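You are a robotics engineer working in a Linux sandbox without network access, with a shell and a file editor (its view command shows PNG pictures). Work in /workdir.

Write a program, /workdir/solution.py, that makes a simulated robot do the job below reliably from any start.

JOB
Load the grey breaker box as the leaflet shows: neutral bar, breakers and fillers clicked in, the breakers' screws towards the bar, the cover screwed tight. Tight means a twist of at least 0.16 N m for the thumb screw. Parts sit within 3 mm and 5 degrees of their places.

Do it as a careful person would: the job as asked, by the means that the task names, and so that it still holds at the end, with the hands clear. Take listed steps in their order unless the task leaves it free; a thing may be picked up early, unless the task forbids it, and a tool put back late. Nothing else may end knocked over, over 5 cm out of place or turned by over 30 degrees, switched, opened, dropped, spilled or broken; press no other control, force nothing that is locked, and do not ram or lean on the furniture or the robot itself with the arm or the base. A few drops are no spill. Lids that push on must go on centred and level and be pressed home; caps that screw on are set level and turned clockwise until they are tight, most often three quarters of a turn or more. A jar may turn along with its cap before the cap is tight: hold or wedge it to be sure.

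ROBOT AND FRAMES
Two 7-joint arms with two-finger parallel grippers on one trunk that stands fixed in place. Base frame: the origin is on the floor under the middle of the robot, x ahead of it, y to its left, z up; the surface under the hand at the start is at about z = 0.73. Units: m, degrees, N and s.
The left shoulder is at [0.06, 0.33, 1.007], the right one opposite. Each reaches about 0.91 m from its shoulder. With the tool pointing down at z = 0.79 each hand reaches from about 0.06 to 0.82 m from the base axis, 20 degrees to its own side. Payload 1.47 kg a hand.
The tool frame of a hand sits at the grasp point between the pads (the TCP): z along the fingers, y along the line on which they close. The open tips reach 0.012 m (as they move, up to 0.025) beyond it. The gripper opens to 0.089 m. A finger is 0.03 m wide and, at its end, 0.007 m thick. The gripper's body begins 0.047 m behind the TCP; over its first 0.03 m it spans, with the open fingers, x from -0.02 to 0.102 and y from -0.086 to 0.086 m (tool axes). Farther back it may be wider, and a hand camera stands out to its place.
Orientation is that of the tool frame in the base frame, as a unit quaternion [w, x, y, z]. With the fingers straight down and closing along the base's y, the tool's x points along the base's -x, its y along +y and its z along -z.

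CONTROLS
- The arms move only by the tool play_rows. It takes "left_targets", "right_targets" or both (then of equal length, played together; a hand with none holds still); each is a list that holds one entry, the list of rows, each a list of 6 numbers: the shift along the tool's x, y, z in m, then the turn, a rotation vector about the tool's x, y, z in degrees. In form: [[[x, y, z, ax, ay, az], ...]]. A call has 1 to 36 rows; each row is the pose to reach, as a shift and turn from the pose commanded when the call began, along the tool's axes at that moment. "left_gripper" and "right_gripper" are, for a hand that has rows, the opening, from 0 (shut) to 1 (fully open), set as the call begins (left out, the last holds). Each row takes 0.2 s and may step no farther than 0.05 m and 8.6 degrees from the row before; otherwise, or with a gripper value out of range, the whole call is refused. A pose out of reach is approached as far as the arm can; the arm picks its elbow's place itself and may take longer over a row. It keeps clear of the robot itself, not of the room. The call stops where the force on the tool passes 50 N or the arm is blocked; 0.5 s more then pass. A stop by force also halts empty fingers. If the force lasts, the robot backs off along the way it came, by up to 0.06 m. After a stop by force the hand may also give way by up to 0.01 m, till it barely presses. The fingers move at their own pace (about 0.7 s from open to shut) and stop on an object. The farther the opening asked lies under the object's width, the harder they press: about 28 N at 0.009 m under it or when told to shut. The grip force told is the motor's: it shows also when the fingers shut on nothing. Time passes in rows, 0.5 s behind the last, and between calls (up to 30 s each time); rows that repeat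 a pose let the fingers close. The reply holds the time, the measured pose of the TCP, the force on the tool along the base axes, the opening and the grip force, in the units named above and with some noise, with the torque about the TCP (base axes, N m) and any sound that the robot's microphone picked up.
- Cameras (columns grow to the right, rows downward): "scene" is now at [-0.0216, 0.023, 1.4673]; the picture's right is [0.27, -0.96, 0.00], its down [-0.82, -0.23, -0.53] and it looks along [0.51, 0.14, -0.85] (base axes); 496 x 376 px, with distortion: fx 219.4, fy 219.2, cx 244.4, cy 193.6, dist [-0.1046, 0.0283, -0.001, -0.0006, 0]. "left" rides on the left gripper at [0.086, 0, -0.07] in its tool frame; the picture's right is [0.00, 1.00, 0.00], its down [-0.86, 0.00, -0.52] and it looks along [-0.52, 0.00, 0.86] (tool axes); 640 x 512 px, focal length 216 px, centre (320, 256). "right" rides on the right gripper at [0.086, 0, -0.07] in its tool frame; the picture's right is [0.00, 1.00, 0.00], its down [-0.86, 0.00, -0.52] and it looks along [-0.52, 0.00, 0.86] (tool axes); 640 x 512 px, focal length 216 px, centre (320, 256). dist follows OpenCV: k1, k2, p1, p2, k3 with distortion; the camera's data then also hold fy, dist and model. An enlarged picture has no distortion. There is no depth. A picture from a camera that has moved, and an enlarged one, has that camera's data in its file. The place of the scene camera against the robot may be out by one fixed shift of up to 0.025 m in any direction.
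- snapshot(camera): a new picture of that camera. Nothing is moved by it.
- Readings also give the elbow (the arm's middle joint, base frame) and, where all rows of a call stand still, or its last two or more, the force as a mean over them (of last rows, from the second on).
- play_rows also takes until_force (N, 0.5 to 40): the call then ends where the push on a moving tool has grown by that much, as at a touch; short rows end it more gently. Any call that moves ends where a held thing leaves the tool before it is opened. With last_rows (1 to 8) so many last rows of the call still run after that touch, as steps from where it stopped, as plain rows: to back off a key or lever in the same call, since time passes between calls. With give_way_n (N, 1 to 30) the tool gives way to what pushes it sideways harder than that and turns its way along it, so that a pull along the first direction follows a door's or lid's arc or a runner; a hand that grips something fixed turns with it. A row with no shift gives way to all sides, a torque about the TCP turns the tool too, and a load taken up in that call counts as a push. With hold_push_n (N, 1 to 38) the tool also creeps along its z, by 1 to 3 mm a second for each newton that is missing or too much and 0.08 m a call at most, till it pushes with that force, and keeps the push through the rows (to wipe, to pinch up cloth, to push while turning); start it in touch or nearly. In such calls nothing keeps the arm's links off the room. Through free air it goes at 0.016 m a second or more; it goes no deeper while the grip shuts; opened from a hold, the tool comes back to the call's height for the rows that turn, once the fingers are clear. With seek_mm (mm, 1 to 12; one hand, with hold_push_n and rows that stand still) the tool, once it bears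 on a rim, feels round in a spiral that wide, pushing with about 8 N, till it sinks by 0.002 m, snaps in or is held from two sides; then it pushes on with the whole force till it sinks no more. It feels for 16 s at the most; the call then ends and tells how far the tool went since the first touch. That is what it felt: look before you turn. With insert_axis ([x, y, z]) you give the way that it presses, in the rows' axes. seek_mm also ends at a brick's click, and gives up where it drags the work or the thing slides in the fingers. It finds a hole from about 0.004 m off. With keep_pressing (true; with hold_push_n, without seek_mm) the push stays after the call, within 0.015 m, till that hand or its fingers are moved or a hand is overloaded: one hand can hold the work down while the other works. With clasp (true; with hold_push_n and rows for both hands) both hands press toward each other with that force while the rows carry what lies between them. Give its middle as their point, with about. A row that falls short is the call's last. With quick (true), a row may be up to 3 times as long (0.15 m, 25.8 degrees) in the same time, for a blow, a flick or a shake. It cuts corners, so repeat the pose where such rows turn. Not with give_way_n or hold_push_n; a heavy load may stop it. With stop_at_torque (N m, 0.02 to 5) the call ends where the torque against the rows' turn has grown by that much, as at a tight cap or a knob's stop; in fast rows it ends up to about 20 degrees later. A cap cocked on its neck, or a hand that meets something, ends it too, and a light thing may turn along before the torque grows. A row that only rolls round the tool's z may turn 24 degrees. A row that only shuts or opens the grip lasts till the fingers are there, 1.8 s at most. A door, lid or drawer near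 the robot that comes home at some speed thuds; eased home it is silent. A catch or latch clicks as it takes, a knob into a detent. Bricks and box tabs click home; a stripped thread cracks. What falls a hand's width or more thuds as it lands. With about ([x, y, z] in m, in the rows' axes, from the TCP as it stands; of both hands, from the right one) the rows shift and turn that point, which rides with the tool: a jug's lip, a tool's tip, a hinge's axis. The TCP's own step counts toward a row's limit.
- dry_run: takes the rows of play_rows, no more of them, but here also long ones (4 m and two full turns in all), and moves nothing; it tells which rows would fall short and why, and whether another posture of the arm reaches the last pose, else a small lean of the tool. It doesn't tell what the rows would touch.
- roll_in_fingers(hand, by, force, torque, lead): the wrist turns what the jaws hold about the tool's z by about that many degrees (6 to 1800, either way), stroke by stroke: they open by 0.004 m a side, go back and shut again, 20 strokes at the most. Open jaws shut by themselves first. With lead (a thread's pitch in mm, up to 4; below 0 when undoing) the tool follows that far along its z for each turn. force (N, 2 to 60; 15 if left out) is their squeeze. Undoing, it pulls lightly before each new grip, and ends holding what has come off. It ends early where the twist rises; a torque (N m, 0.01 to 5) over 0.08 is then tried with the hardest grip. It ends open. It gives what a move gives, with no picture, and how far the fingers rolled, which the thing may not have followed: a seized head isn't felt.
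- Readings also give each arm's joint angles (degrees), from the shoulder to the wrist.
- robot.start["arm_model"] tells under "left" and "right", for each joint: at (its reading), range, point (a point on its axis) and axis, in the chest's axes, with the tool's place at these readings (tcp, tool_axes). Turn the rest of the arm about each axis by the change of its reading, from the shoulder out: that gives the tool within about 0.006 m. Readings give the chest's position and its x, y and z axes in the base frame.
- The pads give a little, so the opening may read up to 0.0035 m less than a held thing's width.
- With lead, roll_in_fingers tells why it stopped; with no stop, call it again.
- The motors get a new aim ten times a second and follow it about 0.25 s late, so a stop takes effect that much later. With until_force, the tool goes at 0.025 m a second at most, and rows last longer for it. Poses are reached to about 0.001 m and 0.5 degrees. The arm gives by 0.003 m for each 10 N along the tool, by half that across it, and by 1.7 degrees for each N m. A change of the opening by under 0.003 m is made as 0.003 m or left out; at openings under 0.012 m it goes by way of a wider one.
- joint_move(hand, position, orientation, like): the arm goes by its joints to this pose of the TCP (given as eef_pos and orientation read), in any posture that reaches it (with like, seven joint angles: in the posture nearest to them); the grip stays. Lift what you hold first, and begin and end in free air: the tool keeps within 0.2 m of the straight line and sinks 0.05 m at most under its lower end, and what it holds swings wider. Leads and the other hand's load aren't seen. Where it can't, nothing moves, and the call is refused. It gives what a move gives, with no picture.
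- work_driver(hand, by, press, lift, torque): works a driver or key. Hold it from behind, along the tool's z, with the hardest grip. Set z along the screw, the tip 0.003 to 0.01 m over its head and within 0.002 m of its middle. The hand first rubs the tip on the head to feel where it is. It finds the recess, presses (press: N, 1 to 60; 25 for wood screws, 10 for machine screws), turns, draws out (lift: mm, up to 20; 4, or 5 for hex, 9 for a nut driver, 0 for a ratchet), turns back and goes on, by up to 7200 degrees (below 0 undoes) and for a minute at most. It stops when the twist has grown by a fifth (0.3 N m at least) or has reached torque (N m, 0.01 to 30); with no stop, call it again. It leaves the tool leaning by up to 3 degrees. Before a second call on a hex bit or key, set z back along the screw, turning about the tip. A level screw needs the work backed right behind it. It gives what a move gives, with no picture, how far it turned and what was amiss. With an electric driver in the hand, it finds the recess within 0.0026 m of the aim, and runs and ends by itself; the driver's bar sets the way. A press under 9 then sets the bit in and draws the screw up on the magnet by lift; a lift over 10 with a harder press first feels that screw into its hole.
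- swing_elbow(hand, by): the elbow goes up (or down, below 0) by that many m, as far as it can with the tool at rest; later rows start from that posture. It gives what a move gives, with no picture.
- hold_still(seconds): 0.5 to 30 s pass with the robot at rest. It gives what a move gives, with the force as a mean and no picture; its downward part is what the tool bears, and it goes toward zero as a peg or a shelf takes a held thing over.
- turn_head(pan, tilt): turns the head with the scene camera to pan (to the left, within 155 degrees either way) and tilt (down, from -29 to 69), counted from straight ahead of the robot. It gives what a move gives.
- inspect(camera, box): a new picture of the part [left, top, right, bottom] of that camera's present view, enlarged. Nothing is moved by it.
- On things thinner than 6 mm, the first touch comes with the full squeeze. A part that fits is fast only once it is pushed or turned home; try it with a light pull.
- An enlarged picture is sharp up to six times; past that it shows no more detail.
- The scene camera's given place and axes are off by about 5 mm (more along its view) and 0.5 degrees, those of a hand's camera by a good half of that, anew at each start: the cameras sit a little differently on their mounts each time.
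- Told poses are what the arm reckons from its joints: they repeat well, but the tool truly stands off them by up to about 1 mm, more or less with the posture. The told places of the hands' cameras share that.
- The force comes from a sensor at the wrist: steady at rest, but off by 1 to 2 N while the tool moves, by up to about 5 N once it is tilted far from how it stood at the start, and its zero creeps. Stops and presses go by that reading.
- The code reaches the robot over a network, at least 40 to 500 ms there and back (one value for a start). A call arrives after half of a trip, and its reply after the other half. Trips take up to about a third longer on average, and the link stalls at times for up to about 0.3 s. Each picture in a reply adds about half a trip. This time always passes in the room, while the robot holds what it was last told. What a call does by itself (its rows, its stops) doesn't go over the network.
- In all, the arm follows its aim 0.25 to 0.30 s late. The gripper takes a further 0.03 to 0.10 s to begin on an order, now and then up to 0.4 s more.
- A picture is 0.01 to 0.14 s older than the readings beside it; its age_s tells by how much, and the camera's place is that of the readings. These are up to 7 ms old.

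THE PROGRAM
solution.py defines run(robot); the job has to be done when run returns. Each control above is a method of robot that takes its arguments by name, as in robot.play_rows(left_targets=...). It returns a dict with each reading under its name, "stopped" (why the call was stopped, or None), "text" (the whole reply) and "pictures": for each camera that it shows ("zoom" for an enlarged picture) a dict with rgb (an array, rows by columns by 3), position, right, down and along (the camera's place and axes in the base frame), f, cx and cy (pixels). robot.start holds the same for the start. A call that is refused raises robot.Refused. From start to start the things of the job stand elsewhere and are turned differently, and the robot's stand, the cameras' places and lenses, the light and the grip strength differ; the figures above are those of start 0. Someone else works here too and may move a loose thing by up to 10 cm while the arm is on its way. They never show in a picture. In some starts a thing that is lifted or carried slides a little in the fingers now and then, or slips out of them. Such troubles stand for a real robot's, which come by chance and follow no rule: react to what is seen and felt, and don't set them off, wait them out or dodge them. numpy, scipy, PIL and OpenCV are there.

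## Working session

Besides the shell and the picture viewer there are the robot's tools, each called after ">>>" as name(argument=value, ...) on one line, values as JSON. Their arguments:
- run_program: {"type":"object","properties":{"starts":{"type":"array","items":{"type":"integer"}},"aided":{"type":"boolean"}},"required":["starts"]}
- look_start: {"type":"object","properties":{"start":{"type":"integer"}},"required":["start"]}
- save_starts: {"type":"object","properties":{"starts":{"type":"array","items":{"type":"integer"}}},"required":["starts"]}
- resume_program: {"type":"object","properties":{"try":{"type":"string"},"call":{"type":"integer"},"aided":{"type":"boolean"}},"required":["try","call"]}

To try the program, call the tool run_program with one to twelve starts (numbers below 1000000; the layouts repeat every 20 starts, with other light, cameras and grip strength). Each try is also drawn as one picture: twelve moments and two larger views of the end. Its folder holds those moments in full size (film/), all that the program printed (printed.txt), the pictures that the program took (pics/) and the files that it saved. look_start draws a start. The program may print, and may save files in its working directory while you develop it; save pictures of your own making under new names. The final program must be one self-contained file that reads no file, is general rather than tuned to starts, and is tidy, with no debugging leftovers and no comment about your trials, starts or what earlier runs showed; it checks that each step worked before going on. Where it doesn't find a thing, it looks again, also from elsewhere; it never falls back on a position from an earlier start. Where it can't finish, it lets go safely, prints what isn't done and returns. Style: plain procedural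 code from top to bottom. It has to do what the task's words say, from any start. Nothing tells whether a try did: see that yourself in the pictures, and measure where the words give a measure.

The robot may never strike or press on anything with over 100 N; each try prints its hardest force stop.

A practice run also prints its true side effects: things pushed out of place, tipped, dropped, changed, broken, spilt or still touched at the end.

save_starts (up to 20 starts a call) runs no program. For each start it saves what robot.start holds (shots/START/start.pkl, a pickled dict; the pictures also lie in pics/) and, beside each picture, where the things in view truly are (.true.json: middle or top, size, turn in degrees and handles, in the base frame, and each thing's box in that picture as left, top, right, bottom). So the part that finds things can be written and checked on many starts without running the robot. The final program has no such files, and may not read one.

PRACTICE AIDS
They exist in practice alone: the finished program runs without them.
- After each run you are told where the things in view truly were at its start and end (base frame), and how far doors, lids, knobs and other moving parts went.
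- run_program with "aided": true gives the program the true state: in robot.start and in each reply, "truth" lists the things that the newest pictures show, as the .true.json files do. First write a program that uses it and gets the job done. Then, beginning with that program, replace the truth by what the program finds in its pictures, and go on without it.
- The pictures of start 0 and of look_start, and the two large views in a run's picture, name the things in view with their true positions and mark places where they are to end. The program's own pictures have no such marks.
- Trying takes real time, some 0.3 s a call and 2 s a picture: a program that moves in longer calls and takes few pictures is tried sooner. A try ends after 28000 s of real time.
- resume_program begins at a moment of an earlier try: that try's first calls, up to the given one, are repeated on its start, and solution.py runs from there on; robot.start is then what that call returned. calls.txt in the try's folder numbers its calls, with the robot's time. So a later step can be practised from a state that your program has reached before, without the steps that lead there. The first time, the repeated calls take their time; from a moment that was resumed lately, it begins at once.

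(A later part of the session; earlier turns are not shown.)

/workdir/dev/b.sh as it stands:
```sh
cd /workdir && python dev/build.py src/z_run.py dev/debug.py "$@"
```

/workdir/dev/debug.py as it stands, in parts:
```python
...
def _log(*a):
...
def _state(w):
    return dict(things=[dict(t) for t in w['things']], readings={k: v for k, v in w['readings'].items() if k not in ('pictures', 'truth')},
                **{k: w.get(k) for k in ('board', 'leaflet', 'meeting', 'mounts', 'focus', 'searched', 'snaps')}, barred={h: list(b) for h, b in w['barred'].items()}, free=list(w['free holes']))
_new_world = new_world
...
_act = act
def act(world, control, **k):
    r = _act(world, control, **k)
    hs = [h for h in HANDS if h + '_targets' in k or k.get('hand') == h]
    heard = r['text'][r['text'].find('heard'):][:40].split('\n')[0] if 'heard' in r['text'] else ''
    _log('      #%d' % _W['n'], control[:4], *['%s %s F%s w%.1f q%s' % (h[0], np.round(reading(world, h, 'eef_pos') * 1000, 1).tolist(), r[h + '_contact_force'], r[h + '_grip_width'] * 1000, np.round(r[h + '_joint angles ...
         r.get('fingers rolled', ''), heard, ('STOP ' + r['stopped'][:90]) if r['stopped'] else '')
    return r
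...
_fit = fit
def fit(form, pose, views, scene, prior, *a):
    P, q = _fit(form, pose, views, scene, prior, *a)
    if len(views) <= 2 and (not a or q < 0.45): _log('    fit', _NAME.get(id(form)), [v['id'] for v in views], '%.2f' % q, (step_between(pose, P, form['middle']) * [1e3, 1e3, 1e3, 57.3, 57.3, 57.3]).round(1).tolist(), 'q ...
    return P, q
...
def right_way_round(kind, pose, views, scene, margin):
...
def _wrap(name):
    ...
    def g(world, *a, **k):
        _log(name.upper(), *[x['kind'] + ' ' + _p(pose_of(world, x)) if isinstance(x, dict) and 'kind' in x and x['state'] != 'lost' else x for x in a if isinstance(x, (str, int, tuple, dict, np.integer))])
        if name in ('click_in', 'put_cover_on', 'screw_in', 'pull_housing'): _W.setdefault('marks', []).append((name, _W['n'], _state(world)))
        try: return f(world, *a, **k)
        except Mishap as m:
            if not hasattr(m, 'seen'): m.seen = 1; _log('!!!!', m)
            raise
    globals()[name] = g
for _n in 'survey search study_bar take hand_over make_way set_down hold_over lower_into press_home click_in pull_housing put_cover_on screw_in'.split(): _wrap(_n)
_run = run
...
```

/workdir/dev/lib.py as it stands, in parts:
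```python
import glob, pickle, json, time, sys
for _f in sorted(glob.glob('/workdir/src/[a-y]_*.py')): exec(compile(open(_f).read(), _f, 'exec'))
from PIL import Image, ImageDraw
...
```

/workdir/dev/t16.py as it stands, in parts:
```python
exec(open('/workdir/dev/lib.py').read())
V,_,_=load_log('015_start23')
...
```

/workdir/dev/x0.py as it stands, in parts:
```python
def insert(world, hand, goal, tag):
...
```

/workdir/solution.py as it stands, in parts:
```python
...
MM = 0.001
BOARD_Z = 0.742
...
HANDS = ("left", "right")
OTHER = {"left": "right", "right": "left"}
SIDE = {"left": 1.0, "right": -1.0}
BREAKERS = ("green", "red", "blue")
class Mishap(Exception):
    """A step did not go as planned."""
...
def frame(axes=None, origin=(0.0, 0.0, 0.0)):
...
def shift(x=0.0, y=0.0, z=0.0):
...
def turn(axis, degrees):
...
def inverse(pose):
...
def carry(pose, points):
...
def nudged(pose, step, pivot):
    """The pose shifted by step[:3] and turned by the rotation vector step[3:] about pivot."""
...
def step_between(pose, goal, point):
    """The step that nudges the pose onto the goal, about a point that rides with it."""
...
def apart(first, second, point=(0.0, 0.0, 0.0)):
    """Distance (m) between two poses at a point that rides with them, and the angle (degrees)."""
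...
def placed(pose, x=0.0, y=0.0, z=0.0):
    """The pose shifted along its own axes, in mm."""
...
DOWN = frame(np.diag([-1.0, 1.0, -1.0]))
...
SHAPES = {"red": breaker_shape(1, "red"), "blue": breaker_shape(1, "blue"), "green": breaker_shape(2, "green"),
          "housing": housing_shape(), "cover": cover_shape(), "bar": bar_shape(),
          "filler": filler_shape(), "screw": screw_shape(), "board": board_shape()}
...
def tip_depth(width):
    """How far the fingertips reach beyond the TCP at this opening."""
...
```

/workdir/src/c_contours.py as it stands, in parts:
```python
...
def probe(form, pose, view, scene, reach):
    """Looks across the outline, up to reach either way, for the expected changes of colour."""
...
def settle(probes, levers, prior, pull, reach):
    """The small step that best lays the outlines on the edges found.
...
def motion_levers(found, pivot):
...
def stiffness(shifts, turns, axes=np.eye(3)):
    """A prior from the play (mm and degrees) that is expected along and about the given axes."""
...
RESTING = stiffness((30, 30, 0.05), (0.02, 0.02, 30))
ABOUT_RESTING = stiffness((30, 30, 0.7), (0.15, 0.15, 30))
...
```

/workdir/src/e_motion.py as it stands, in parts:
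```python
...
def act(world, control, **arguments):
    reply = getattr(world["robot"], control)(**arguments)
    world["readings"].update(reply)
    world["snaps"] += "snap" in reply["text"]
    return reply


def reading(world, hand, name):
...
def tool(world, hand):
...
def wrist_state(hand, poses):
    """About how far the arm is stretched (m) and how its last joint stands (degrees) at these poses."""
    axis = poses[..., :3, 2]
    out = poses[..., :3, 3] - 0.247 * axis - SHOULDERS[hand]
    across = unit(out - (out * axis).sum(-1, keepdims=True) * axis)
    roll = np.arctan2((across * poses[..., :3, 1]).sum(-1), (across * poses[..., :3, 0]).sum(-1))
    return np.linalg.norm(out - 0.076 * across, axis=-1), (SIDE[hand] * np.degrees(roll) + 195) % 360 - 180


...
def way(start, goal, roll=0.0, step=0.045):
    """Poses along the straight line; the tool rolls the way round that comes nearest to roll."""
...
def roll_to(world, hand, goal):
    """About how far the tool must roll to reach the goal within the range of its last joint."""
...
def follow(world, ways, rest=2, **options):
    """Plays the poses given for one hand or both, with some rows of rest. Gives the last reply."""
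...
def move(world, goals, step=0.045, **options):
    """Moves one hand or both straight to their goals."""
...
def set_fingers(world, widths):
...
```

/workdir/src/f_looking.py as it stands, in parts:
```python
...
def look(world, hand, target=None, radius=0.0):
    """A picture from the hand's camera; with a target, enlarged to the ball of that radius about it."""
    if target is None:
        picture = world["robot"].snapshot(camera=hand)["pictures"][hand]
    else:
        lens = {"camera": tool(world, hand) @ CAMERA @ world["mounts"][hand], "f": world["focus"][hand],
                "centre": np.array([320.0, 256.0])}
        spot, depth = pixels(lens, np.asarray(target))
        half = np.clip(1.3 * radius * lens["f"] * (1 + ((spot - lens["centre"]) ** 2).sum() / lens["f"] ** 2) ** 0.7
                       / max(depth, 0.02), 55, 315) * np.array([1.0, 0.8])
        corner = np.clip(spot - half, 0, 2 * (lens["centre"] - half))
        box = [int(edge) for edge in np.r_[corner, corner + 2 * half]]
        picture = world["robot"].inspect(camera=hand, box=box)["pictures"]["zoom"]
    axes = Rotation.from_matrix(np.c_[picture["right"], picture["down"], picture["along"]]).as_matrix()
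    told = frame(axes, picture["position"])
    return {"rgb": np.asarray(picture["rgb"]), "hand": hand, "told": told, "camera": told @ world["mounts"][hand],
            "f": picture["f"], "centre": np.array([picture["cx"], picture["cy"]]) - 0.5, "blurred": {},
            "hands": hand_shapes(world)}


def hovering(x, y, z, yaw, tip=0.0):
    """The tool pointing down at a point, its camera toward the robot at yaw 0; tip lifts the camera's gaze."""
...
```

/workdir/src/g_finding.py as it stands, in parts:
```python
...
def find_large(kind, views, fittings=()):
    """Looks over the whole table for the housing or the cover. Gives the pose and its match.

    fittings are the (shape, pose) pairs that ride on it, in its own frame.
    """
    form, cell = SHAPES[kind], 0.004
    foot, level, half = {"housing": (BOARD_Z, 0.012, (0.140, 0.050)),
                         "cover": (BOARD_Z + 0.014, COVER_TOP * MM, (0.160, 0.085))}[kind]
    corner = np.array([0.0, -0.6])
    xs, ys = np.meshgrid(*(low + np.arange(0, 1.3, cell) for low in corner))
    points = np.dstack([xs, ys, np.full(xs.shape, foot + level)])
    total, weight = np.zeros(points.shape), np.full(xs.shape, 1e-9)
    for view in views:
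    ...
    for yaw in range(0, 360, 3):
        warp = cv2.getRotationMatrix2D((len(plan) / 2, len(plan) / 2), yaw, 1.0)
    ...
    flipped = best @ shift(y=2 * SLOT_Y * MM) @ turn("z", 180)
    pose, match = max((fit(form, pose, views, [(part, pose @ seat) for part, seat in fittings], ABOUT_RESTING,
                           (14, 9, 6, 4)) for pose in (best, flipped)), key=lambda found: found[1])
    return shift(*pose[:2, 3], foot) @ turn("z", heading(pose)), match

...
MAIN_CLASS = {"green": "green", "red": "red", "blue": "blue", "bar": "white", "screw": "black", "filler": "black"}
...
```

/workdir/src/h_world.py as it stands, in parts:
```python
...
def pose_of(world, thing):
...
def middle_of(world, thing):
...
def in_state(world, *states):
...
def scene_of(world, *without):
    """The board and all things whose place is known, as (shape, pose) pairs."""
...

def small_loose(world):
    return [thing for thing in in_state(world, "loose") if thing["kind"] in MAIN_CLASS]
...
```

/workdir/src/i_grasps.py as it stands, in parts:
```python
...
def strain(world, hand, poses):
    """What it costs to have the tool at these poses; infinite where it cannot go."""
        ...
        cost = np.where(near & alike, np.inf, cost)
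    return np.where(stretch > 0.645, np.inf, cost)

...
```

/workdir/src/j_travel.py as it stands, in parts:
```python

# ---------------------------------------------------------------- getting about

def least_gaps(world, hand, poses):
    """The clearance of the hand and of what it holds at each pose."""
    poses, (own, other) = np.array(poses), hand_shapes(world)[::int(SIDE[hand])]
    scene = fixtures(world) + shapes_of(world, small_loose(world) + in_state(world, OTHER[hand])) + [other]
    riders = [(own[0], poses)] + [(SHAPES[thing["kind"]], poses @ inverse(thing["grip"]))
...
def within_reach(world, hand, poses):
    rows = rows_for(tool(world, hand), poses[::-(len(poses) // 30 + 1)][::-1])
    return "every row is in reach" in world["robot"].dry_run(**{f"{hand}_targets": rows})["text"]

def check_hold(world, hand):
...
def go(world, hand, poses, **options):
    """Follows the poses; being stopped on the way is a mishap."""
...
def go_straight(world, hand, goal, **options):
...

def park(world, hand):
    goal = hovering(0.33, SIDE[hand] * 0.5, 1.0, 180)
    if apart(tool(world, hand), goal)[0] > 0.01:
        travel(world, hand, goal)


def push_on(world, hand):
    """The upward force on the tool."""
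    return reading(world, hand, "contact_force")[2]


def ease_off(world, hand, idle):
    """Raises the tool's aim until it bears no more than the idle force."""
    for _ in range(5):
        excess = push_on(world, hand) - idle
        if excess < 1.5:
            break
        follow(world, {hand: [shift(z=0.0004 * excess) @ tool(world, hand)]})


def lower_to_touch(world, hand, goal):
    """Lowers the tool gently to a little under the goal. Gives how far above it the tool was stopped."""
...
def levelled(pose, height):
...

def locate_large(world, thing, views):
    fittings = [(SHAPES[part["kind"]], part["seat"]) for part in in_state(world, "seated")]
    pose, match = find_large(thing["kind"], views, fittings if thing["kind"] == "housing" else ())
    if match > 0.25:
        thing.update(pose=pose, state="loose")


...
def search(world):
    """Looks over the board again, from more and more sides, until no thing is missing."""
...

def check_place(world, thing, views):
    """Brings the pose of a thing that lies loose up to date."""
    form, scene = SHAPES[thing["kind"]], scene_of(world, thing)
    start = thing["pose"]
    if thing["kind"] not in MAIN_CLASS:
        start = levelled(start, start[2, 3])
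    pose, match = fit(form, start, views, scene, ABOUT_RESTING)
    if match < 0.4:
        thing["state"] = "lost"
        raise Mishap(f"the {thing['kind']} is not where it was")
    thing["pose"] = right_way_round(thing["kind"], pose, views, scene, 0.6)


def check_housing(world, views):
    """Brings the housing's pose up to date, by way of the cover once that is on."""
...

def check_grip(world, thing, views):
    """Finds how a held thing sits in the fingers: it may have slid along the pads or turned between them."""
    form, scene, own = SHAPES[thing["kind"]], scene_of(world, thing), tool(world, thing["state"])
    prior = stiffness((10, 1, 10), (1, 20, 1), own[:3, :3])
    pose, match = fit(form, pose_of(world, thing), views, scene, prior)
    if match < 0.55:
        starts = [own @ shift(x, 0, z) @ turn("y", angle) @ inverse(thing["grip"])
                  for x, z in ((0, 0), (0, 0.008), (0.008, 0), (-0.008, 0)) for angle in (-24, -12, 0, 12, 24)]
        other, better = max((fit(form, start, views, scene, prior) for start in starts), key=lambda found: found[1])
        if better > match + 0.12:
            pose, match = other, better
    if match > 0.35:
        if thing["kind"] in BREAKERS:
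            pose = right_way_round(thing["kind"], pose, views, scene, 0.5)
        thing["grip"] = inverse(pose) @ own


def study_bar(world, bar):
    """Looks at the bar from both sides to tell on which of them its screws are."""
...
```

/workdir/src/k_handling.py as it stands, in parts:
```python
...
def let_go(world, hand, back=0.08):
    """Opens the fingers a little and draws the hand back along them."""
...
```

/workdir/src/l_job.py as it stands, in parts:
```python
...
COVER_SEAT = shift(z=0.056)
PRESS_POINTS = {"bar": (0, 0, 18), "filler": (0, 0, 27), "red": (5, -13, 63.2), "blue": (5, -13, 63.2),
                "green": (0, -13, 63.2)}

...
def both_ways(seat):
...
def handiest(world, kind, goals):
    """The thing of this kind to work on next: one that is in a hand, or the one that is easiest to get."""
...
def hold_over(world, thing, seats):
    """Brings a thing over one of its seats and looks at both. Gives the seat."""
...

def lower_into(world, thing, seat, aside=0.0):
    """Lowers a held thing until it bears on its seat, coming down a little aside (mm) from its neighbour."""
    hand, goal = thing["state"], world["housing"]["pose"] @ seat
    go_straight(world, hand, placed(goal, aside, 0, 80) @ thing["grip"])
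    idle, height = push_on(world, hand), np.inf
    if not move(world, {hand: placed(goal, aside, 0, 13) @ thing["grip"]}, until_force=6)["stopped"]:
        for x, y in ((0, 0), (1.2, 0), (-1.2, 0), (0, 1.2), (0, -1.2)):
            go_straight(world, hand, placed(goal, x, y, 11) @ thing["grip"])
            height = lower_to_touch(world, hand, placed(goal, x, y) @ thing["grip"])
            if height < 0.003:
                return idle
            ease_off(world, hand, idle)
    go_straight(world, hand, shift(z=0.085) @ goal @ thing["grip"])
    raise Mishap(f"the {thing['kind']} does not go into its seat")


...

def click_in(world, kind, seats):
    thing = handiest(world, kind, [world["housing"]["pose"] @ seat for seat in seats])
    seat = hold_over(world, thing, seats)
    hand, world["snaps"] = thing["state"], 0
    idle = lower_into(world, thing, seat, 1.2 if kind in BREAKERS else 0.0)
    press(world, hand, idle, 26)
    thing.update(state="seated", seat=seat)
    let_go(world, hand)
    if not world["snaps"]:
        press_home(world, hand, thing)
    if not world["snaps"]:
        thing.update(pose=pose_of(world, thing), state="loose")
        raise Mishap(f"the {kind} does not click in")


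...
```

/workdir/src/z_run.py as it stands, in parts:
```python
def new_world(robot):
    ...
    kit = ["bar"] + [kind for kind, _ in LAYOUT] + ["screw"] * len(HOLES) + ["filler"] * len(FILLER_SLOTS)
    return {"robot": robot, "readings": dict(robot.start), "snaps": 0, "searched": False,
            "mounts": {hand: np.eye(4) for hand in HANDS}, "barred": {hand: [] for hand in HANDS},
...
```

View /workdir/pics/m.png

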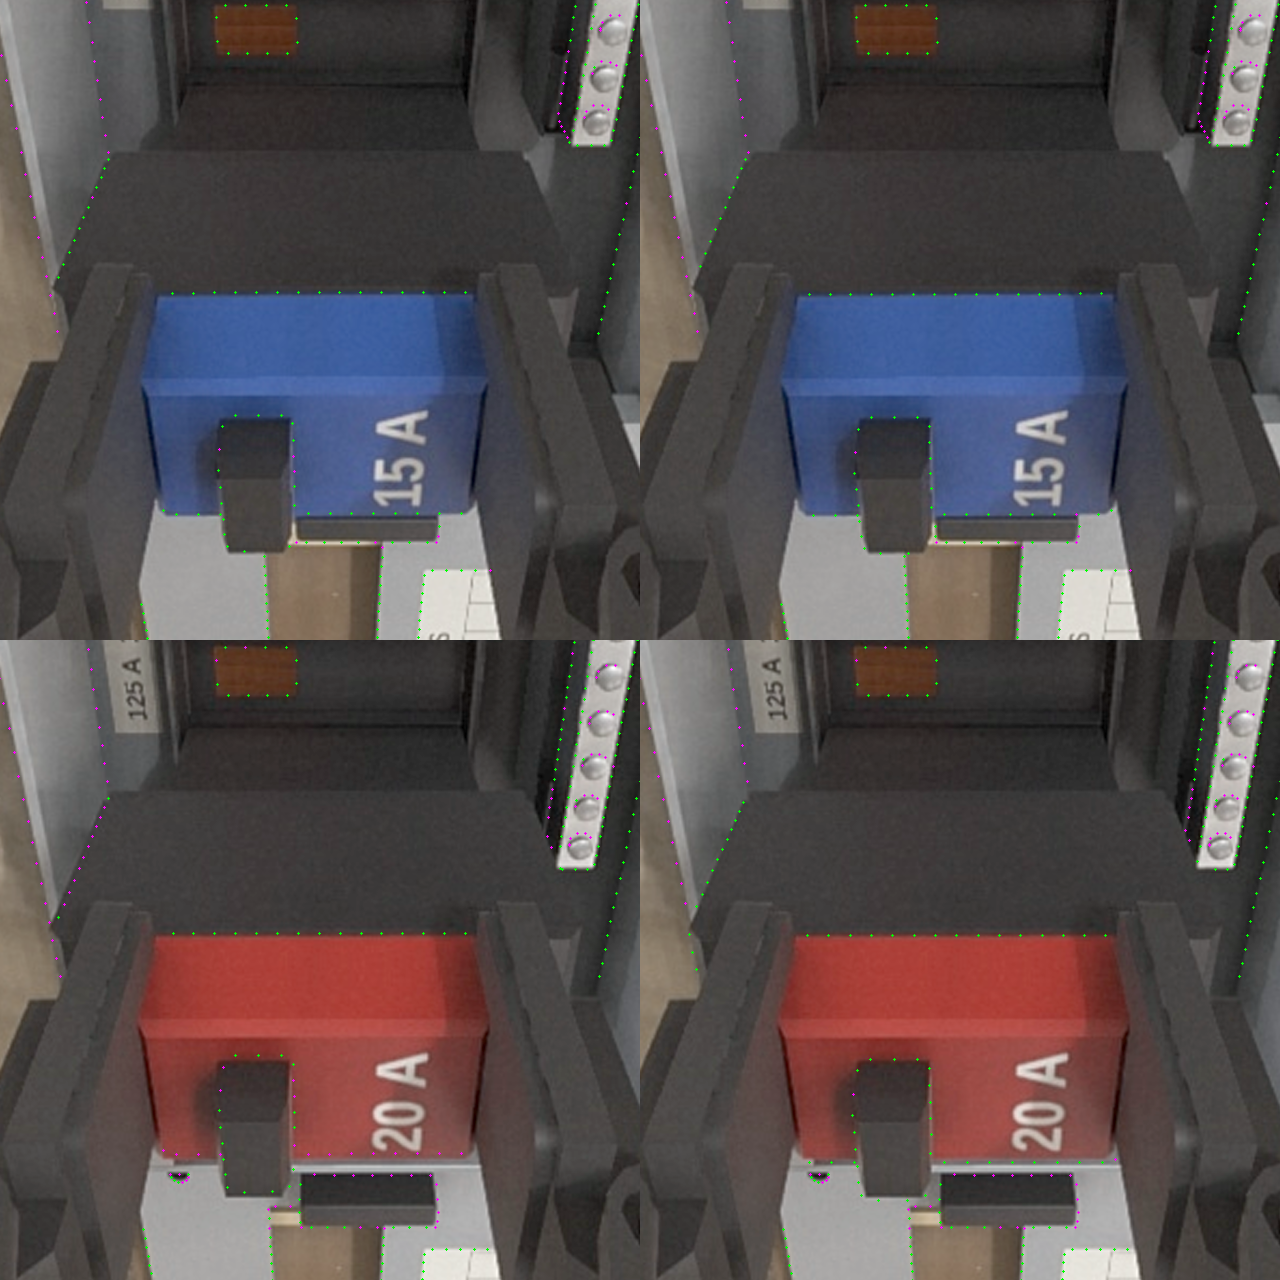

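```bash
cd /workdir; cat > dev/ed.py <<'E'
import re
def rep(f, old, new):
    p='/workdir/src/'+f; s=open(p).read(); assert s.count(old)==1,(f,s.count(old),old[:60]); open(p,'w').write(s.replace(old,new))
def fn(f, name, new):
    """replace the top-level function name by the text new (may hold several functions)"""
    p='/workdir/src/'+f; s=open(p).read()
    m=re.search(r'^def %s\(.*?(?=^\S|\Z)'%name, s, re.S|re.M)
    start=m.start(); m2=re.compile(r'\n\n\n(?=\S)|\n\Z').search(s,start)
    new=new.strip('\n')
    open(p,'w').write(s[:start]+new+s[m2.start():] if new else s[:start-3]+s[m2.start():])
E
cat > /tmp/e1.py <<'E'
import sys; sys.path.insert(0,'/workdir/dev')
from ed import *
fn('c_contours.py','fit','''
def fit(form, pose, views, scene, prior, reaches=(6, 3, 1.5), fittings=()):
    """Refines a pose. Gives it with the share of the outline that is matched (0 if out of sight).

    fittings are the (shape, pose) pairs that ride on the thing, in its own frame.
    """
    start, matched = pose, np.zeros(1)
    for reach in np.multiply(reaches, MM):
        parts = [(form, pose)] + [(part, pose @ seat) for part, seat in fittings]
        probes = [found for index, part in enumerate(parts) for view in views
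                  if (found := probe(*part, view, parts[:index] + parts[index + 1:] + scene, reach))]
        if sum(len(found["points"]) for found in probes) < 12:
            return start, 0.0
        pivot = carry(pose, form["middle"])
        step, matched = settle(probes, np.vstack([motion_levers(found, pivot) for found in probes]),
                               prior, step_between(pose, start, form["middle"]), reach)
        pose = nudged(pose, step, pivot)
    return pose, float(matched.mean())
''')
rep('g_finding.py','''    """Looks over the whole table for the housing or the cover. Gives the pose and its match.

    fittings are the (shape, pose) pairs that ride on it, in its own frame.
    """''','''    """Looks over the whole table for the housing, with its fittings, or the cover. Gives the pose and its match."""''')
rep('g_finding.py','''max((fit(form, pose, views, [(part, pose @ seat) for part, seat in fittings], ABOUT_RESTING,
                           (14, 9, 6, 4)) for pose in (best, flipped)), key=lambda found: found[1])''','''max((fit(form, pose, views, [], ABOUT_RESTING, (14, 9, 6, 4), fittings)
                       for pose in (best, flipped)), key=lambda found: found[1])''')
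rep('e_motion.py','''    world["snaps"] += "snap" in reply["text"]
''','''    heard = reply["text"].partition("heard:")[2].partition("\\n")[0]
    world["snaps"] += heard.count("snap")
    world["pops"] += heard.count("pop")
''')
rep('e_motion.py','+ 195) % 360','+ 185) % 360')
rep('f_looking.py','world["robot"].snapshot(camera=hand)','act(world, "snapshot", camera=hand)')
rep('f_looking.py','world["robot"].inspect(camera=hand, box=box)','act(world, "inspect", camera=hand, box=box)')
rep('i_grasps.py','np.where(stretch > 0.645, np.inf, cost)','np.where((stretch > 0.645) | (np.abs(roll) > 168), np.inf, cost)')
rep('h_world.py','''def small_loose(''','''def fittings_of(world, thing):
    return [(SHAPES[part["kind"]], part["seat"]) for part in in_state(world, "seated") if thing is world["housing"]]


def small_loose(''')
rep('j_travel.py','world["robot"].dry_run(**{f"{hand}_targets": rows})','act(world, "dry_run", **{f"{hand}_targets": rows})')
fn('j_travel.py','travel','''
def find_way(world, hand, goal, onward=()):
    """Takes the hand to the goal, clear of all things, if it can go on to the onward poses from there."""
    start, roll = tool(world, hand), roll_to(world, hand, goal)
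    least = min(0.012, least_gaps(world, hand, [start, goal]).min() - 0.002)
    for level in (0.0, 0.92, 0.96, 1.01):
        up, over = (shift(z=max(level - pose[2, 3], 0)) @ pose for pose in (start, goal))
        legs = [(start, up, 0.0), (up, over, roll), (over, goal, 0.0)]
        if least_gaps(world, hand, [pose for leg in legs for pose in way(*leg, 0.018)]).min() < least:
            continue
        poses = [pose for leg in legs if not np.array_equal(*leg[:2]) for pose in way(*leg)] or [goal]
        if within_reach(world, hand, poses + [pose for leg in zip([goal, *onward], onward) for pose in way(*leg)]):
            go(world, hand, poses)
            distance, angle = apart(tool(world, hand), goal)
            return distance < 0.008 and angle < 3
    return False
''')
fn('j_travel.py','park','''
def park(world, hand):
    """Takes the hand out of the way, and the arm to the posture with its elbow up."""
    goal = hovering(0.33, SIDE[hand] * 0.5, 1.0, 180)
    if apart(tool(world, hand), goal)[0] > 0.02 and not find_way(world, hand, goal):
        go_straight(world, hand, shift(z=max(0.99 - tool(world, hand)[2, 3], 0)) @ tool(world, hand))
    if np.abs(reading(world, hand, "joint angles") - PARKED_JOINTS).max() > 25:
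        act(world, "joint_move", hand=hand, position=goal[:3, 3].tolist(), like=list(PARKED_JOINTS),
            orientation=Rotation.from_matrix(goal[:3, :3]).as_quat(scalar_first=True).tolist())
        check_hold(world, hand)


def travel(world, hand, goal, onward=()):
    """Takes the hand to the goal; by way of its parking place if the arm is twisted or finds no way."""
    if abs(reading(world, hand, "joint angles")[2]) < 70 and find_way(world, hand, goal, onward):
        return
    park(world, hand)
    if not find_way(world, hand, goal, onward):
        world["barred"][hand].append(goal)
        raise Mishap(f"the {hand} hand finds no way to its goal")
''')
rep('j_travel.py','''getting about

''','''getting about

PARKED_JOINTS = (-20, -31, -10, 140, -6, 71, -27)


''')
fn('j_travel.py','ease_off','''
def push_step(world, hand, idle, depth):
    """Lowers the tool's aim by depth, and gives way to the force from the side."""
    x, y, _ = 0.0003 * (force_on(world, hand) - idle)
    follow(world, {hand: [shift(*np.multiply((x, y, -depth), share)) @ tool(world, hand) for share in (0.5, 1)]}, 1)


def ease_off(world, hand, idle):
    """Raises the tool's aim until it bears no more than the idle force."""
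    for _ in range(5):
        excess = (force_on(world, hand) - idle)[2]
        if excess < 2:
            break
        push_step(world, hand, idle, -0.00045 * excess)
''')
fn('j_travel.py','push_on','''
def force_on(world, hand):
    return reading(world, hand, "contact_force")
''')
fn('j_travel.py','locate_large','''
def locate_large(world, thing, views):
    pose, match = find_large(thing["kind"], views, fittings_of(world, thing))
    if match > 0.25:
        thing.update(pose=pose, state="loose")
''')
fn('j_travel.py','check_place','''
def check_place(world, thing, views):
    """Brings the pose of a thing that lies loose up to date."""
    start, prior, fittings = thing["pose"], RESTING, fittings_of(world, thing)
    scene = scene_of(world, thing, *(in_state(world, "seated") if fittings else ()))
    if thing["kind"] not in MAIN_CLASS:
        start, prior = levelled(start, BOARD_Z if thing is world["housing"] else start[2, 3]), ABOUT_RESTING
    pose, match = fit(SHAPES[thing["kind"]], start, views, scene, prior, fittings=fittings)
    if match < 0.4:
        thing["state"] = "lost"
        raise Mishap(f"the {thing['kind']} is not where it was")
    thing["pose"] = right_way_round(thing["kind"], pose, views, scene, 0.6)
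''')
fn('j_travel.py','check_housing','')
fn('j_travel.py','check_grip','''
def check_grip(world, thing, views):
    """Finds how a held thing sits in the fingers: it may have slid along the pads or turned between them."""
    form, scene, own = SHAPES[thing["kind"]], scene_of(world, thing), tool(world, thing["state"])
    firm = stiffness((1.5, 0.7, 0.6), (0.3, 0.5, 0.3), own[:3, :3])
    pose, match = fit(form, pose_of(world, thing), views, scene, firm, (3, 2, 1.5))
    if match < 0.7:
        sliding = stiffness((10, 1, 10), (0.5, 20, 0.5), own[:3, :3])
        starts = [own @ shift(x, 0, z) @ turn("y", angle) @ inverse(thing["grip"])
                  for x, z in ((0, 0), (0, 0.008), (0.008, 0), (-0.008, 0)) for angle in (-24, -12, 0, 12, 24)]
        other, better = max((fit(form, start, views, scene, sliding) for start in starts), key=lambda found: found[1])
        if better > match + 0.15:
            pose, match = other, better
    if match > 0.35:
        if thing["kind"] in BREAKERS:
            pose = right_way_round(thing["kind"], pose, views, scene, 0.5)
        thing["grip"] = inverse(pose) @ own
''')
import re
for f in ('k_handling.py','l_job.py'):
    p='/workdir/src/'+f; s=open(p).read()
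    s=s.replace('push_on(','force_on(').replace('check_housing(world, ','check_place(world, world["housing"], ')
    open(p,'w').write(s)
rep('l_job.py','''PRESS_POINTS = {"bar": (0, 0, 18), "filler": (0, 0, 27), "red": (5, -13, 63.2), "blue": (5, -13, 63.2),
                "green": (0, -13, 63.2)}''','''PRESS_POINTS = {"bar": (0, 0, 18), "filler": (0, 0, 27), **dict.fromkeys(BREAKERS, (0, -13, 63.2))}''')
fn('l_job.py','lower_into','''
def lower_into(world, thing, seat, aside=0.0):
    """Lowers a held thing until it bears on its seat, coming down a little aside (mm) from its neighbour."""
    hand, goal = thing["state"], world["housing"]["pose"] @ seat
    go_straight(world, hand, placed(goal, aside, 0, 80) @ thing["grip"])
    idle = force_on(world, hand)
    if not move(world, {hand: placed(goal, aside, 0, 13) @ thing["grip"]}, until_force=6)["stopped"]:
        for x, y in ((0, 0), (1.2, 0), (-1.2, 0), (0, 1.2), (0, -1.2), (2.4, 0)):
            go_straight(world, hand, placed(goal, x + aside / 4, y, 11) @ thing["grip"])
            if lower_to_touch(world, hand, placed(goal, x + aside / 4, y) @ thing["grip"]) < 0.003:
                return idle
            ease_off(world, hand, idle)
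    go_straight(world, hand, shift(z=0.085) @ goal @ thing["grip"])
    raise Mishap(f"the {thing['kind']} does not go into its seat")
''')
fn('l_job.py','press','''
def clipped_things(world):
    return [thing for thing in in_state(world, "seated") if thing["kind"] in PRESS_POINTS]


def all_clicked(world):
    """Whether a snap has been heard for each seated thing, and one more for each that popped out again."""
    return world["snaps"] - world["pops"] >= len(clipped_things(world))


def press(world, hand, idle, most):
    """Pushes down, harder and harder, until all has clicked or the force is most; then eases off."""
    for _ in range(12):
        if all_clicked(world) or (force_on(world, hand) - idle)[2] > most:
            break
        push_step(world, hand, idle, 0.0025)
    ease_off(world, hand, idle)
''')
fn('l_job.py','press_home','''
def press_home(world, thing):
    """Presses a thing that sits in its seat with the shut fingertips."""
    point = placed(pose_of(world, thing), *PRESS_POINTS[thing["kind"]])
    goals = [pose @ DOWN @ shift(z=-tip_depth(0.0)) for pose in both_ways(point)]
    hand, goal = min(itertools.product(HANDS, goals),
                     key=lambda pair: strain(world, *pair) + 5 * apart(tool(world, pair[0]), pair[1])[0])
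    park(world, OTHER[hand])
    set_fingers(world, {hand: 0.0})
    travel(world, hand, shift(z=0.035) @ goal, [goal])
    idle = force_on(world, hand)
    move(world, {hand: shift(z=0.008) @ goal}, until_force=6)
    if lower_to_touch(world, hand, goal) < 0.004:
        press(world, hand, idle, 38)
    go_straight(world, hand, shift(z=0.07) @ goal)


def press_all_home(world, near):
    """Presses the seated things, those near this one first, until all have clicked."""
    distances = [np.linalg.norm(middle_of(world, thing) - middle_of(world, near)) for thing in clipped_things(world)]
    for index in np.argsort(distances):
        if not all_clicked(world):
            press_home(world, clipped_things(world)[index])
''')
fn('l_job.py','click_in','''
def click_in(world, kind, seats):
    thing = handiest(world, kind, [world["housing"]["pose"] @ seat for seat in seats])
    seat = hold_over(world, thing, seats)
    hand = thing["state"]
    idle = lower_into(world, thing, seat, 1.4 if kind in BREAKERS else 0.0)
    thing.update(state="seated", seat=seat)
    press(world, hand, idle, 27)
    let_go(world, hand)
    press_all_home(world, thing)
    if not all_clicked(world):
        thing.update(pose=pose_of(world, thing), state="loose")
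        raise Mishap(f"the {kind} does not click in")
''')
rep('z_run.py','"snaps": 0,','"snaps": 0, "pops": 0,')
E
python /tmp/e1.py && python - <<'E'
p='/workdir/dev/debug.py'; s=open(p).read()
s=s.replace("'searched', 'snaps')","'searched', 'snaps', 'pops')")
s=s.replace("    r = _act(world, control, **k)\n","    r = _act(world, control, **k)\n    if control in ('snapshot', 'inspect', 'dry_run') and 'heard' not in r['text']: return r\n")
s=s.replace("""def fit(form, pose, views, scene, prior, *a):
    P, q = _fit(form, pose, views, scene, prior, *a)
    if len(views) <= 2 and (not a or q < 0.45):""","""def fit(form, pose, views, scene, prior, *a, **k):
    P, q = _fit(form, pose, views, scene, prior, *a, **k)
    if len(views) <= 2 and (not a or q < 0.45 or a[0] == (3, 2, 1.5)) and not (abs(prior[3:, 3:].trace() - 26271) < 50 and not a):""")
s+='''
_check_grip = check_grip
def check_grip(world, thing, views):
    a = pose_of(world, thing); _check_grip(world, thing, views); d = apart(a, pose_of(world, thing), SHAPES[thing['kind']]['middle'])
    if d[0] > 0.002 or d[1] > 1.5: _log('    GRIP CHANGED', (step_between(a, pose_of(world, thing), SHAPES[thing['kind']]['middle']) * [1e3, 1e3, 1e3, 57.3, 57.3, 57.3]).round(1).tolist())
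'''
open(p,'w').write(s)
E
sh dev/b.sh; python -c "
import numpy as np
print((np.radians([.5,20,.5])**-2.).sum())"; python -m pyflakes solution.py 2>/dev/null | head; grep -n "check_housing\|push_on" solution.py
```

```text
1931 lines
26270.65781596898
```

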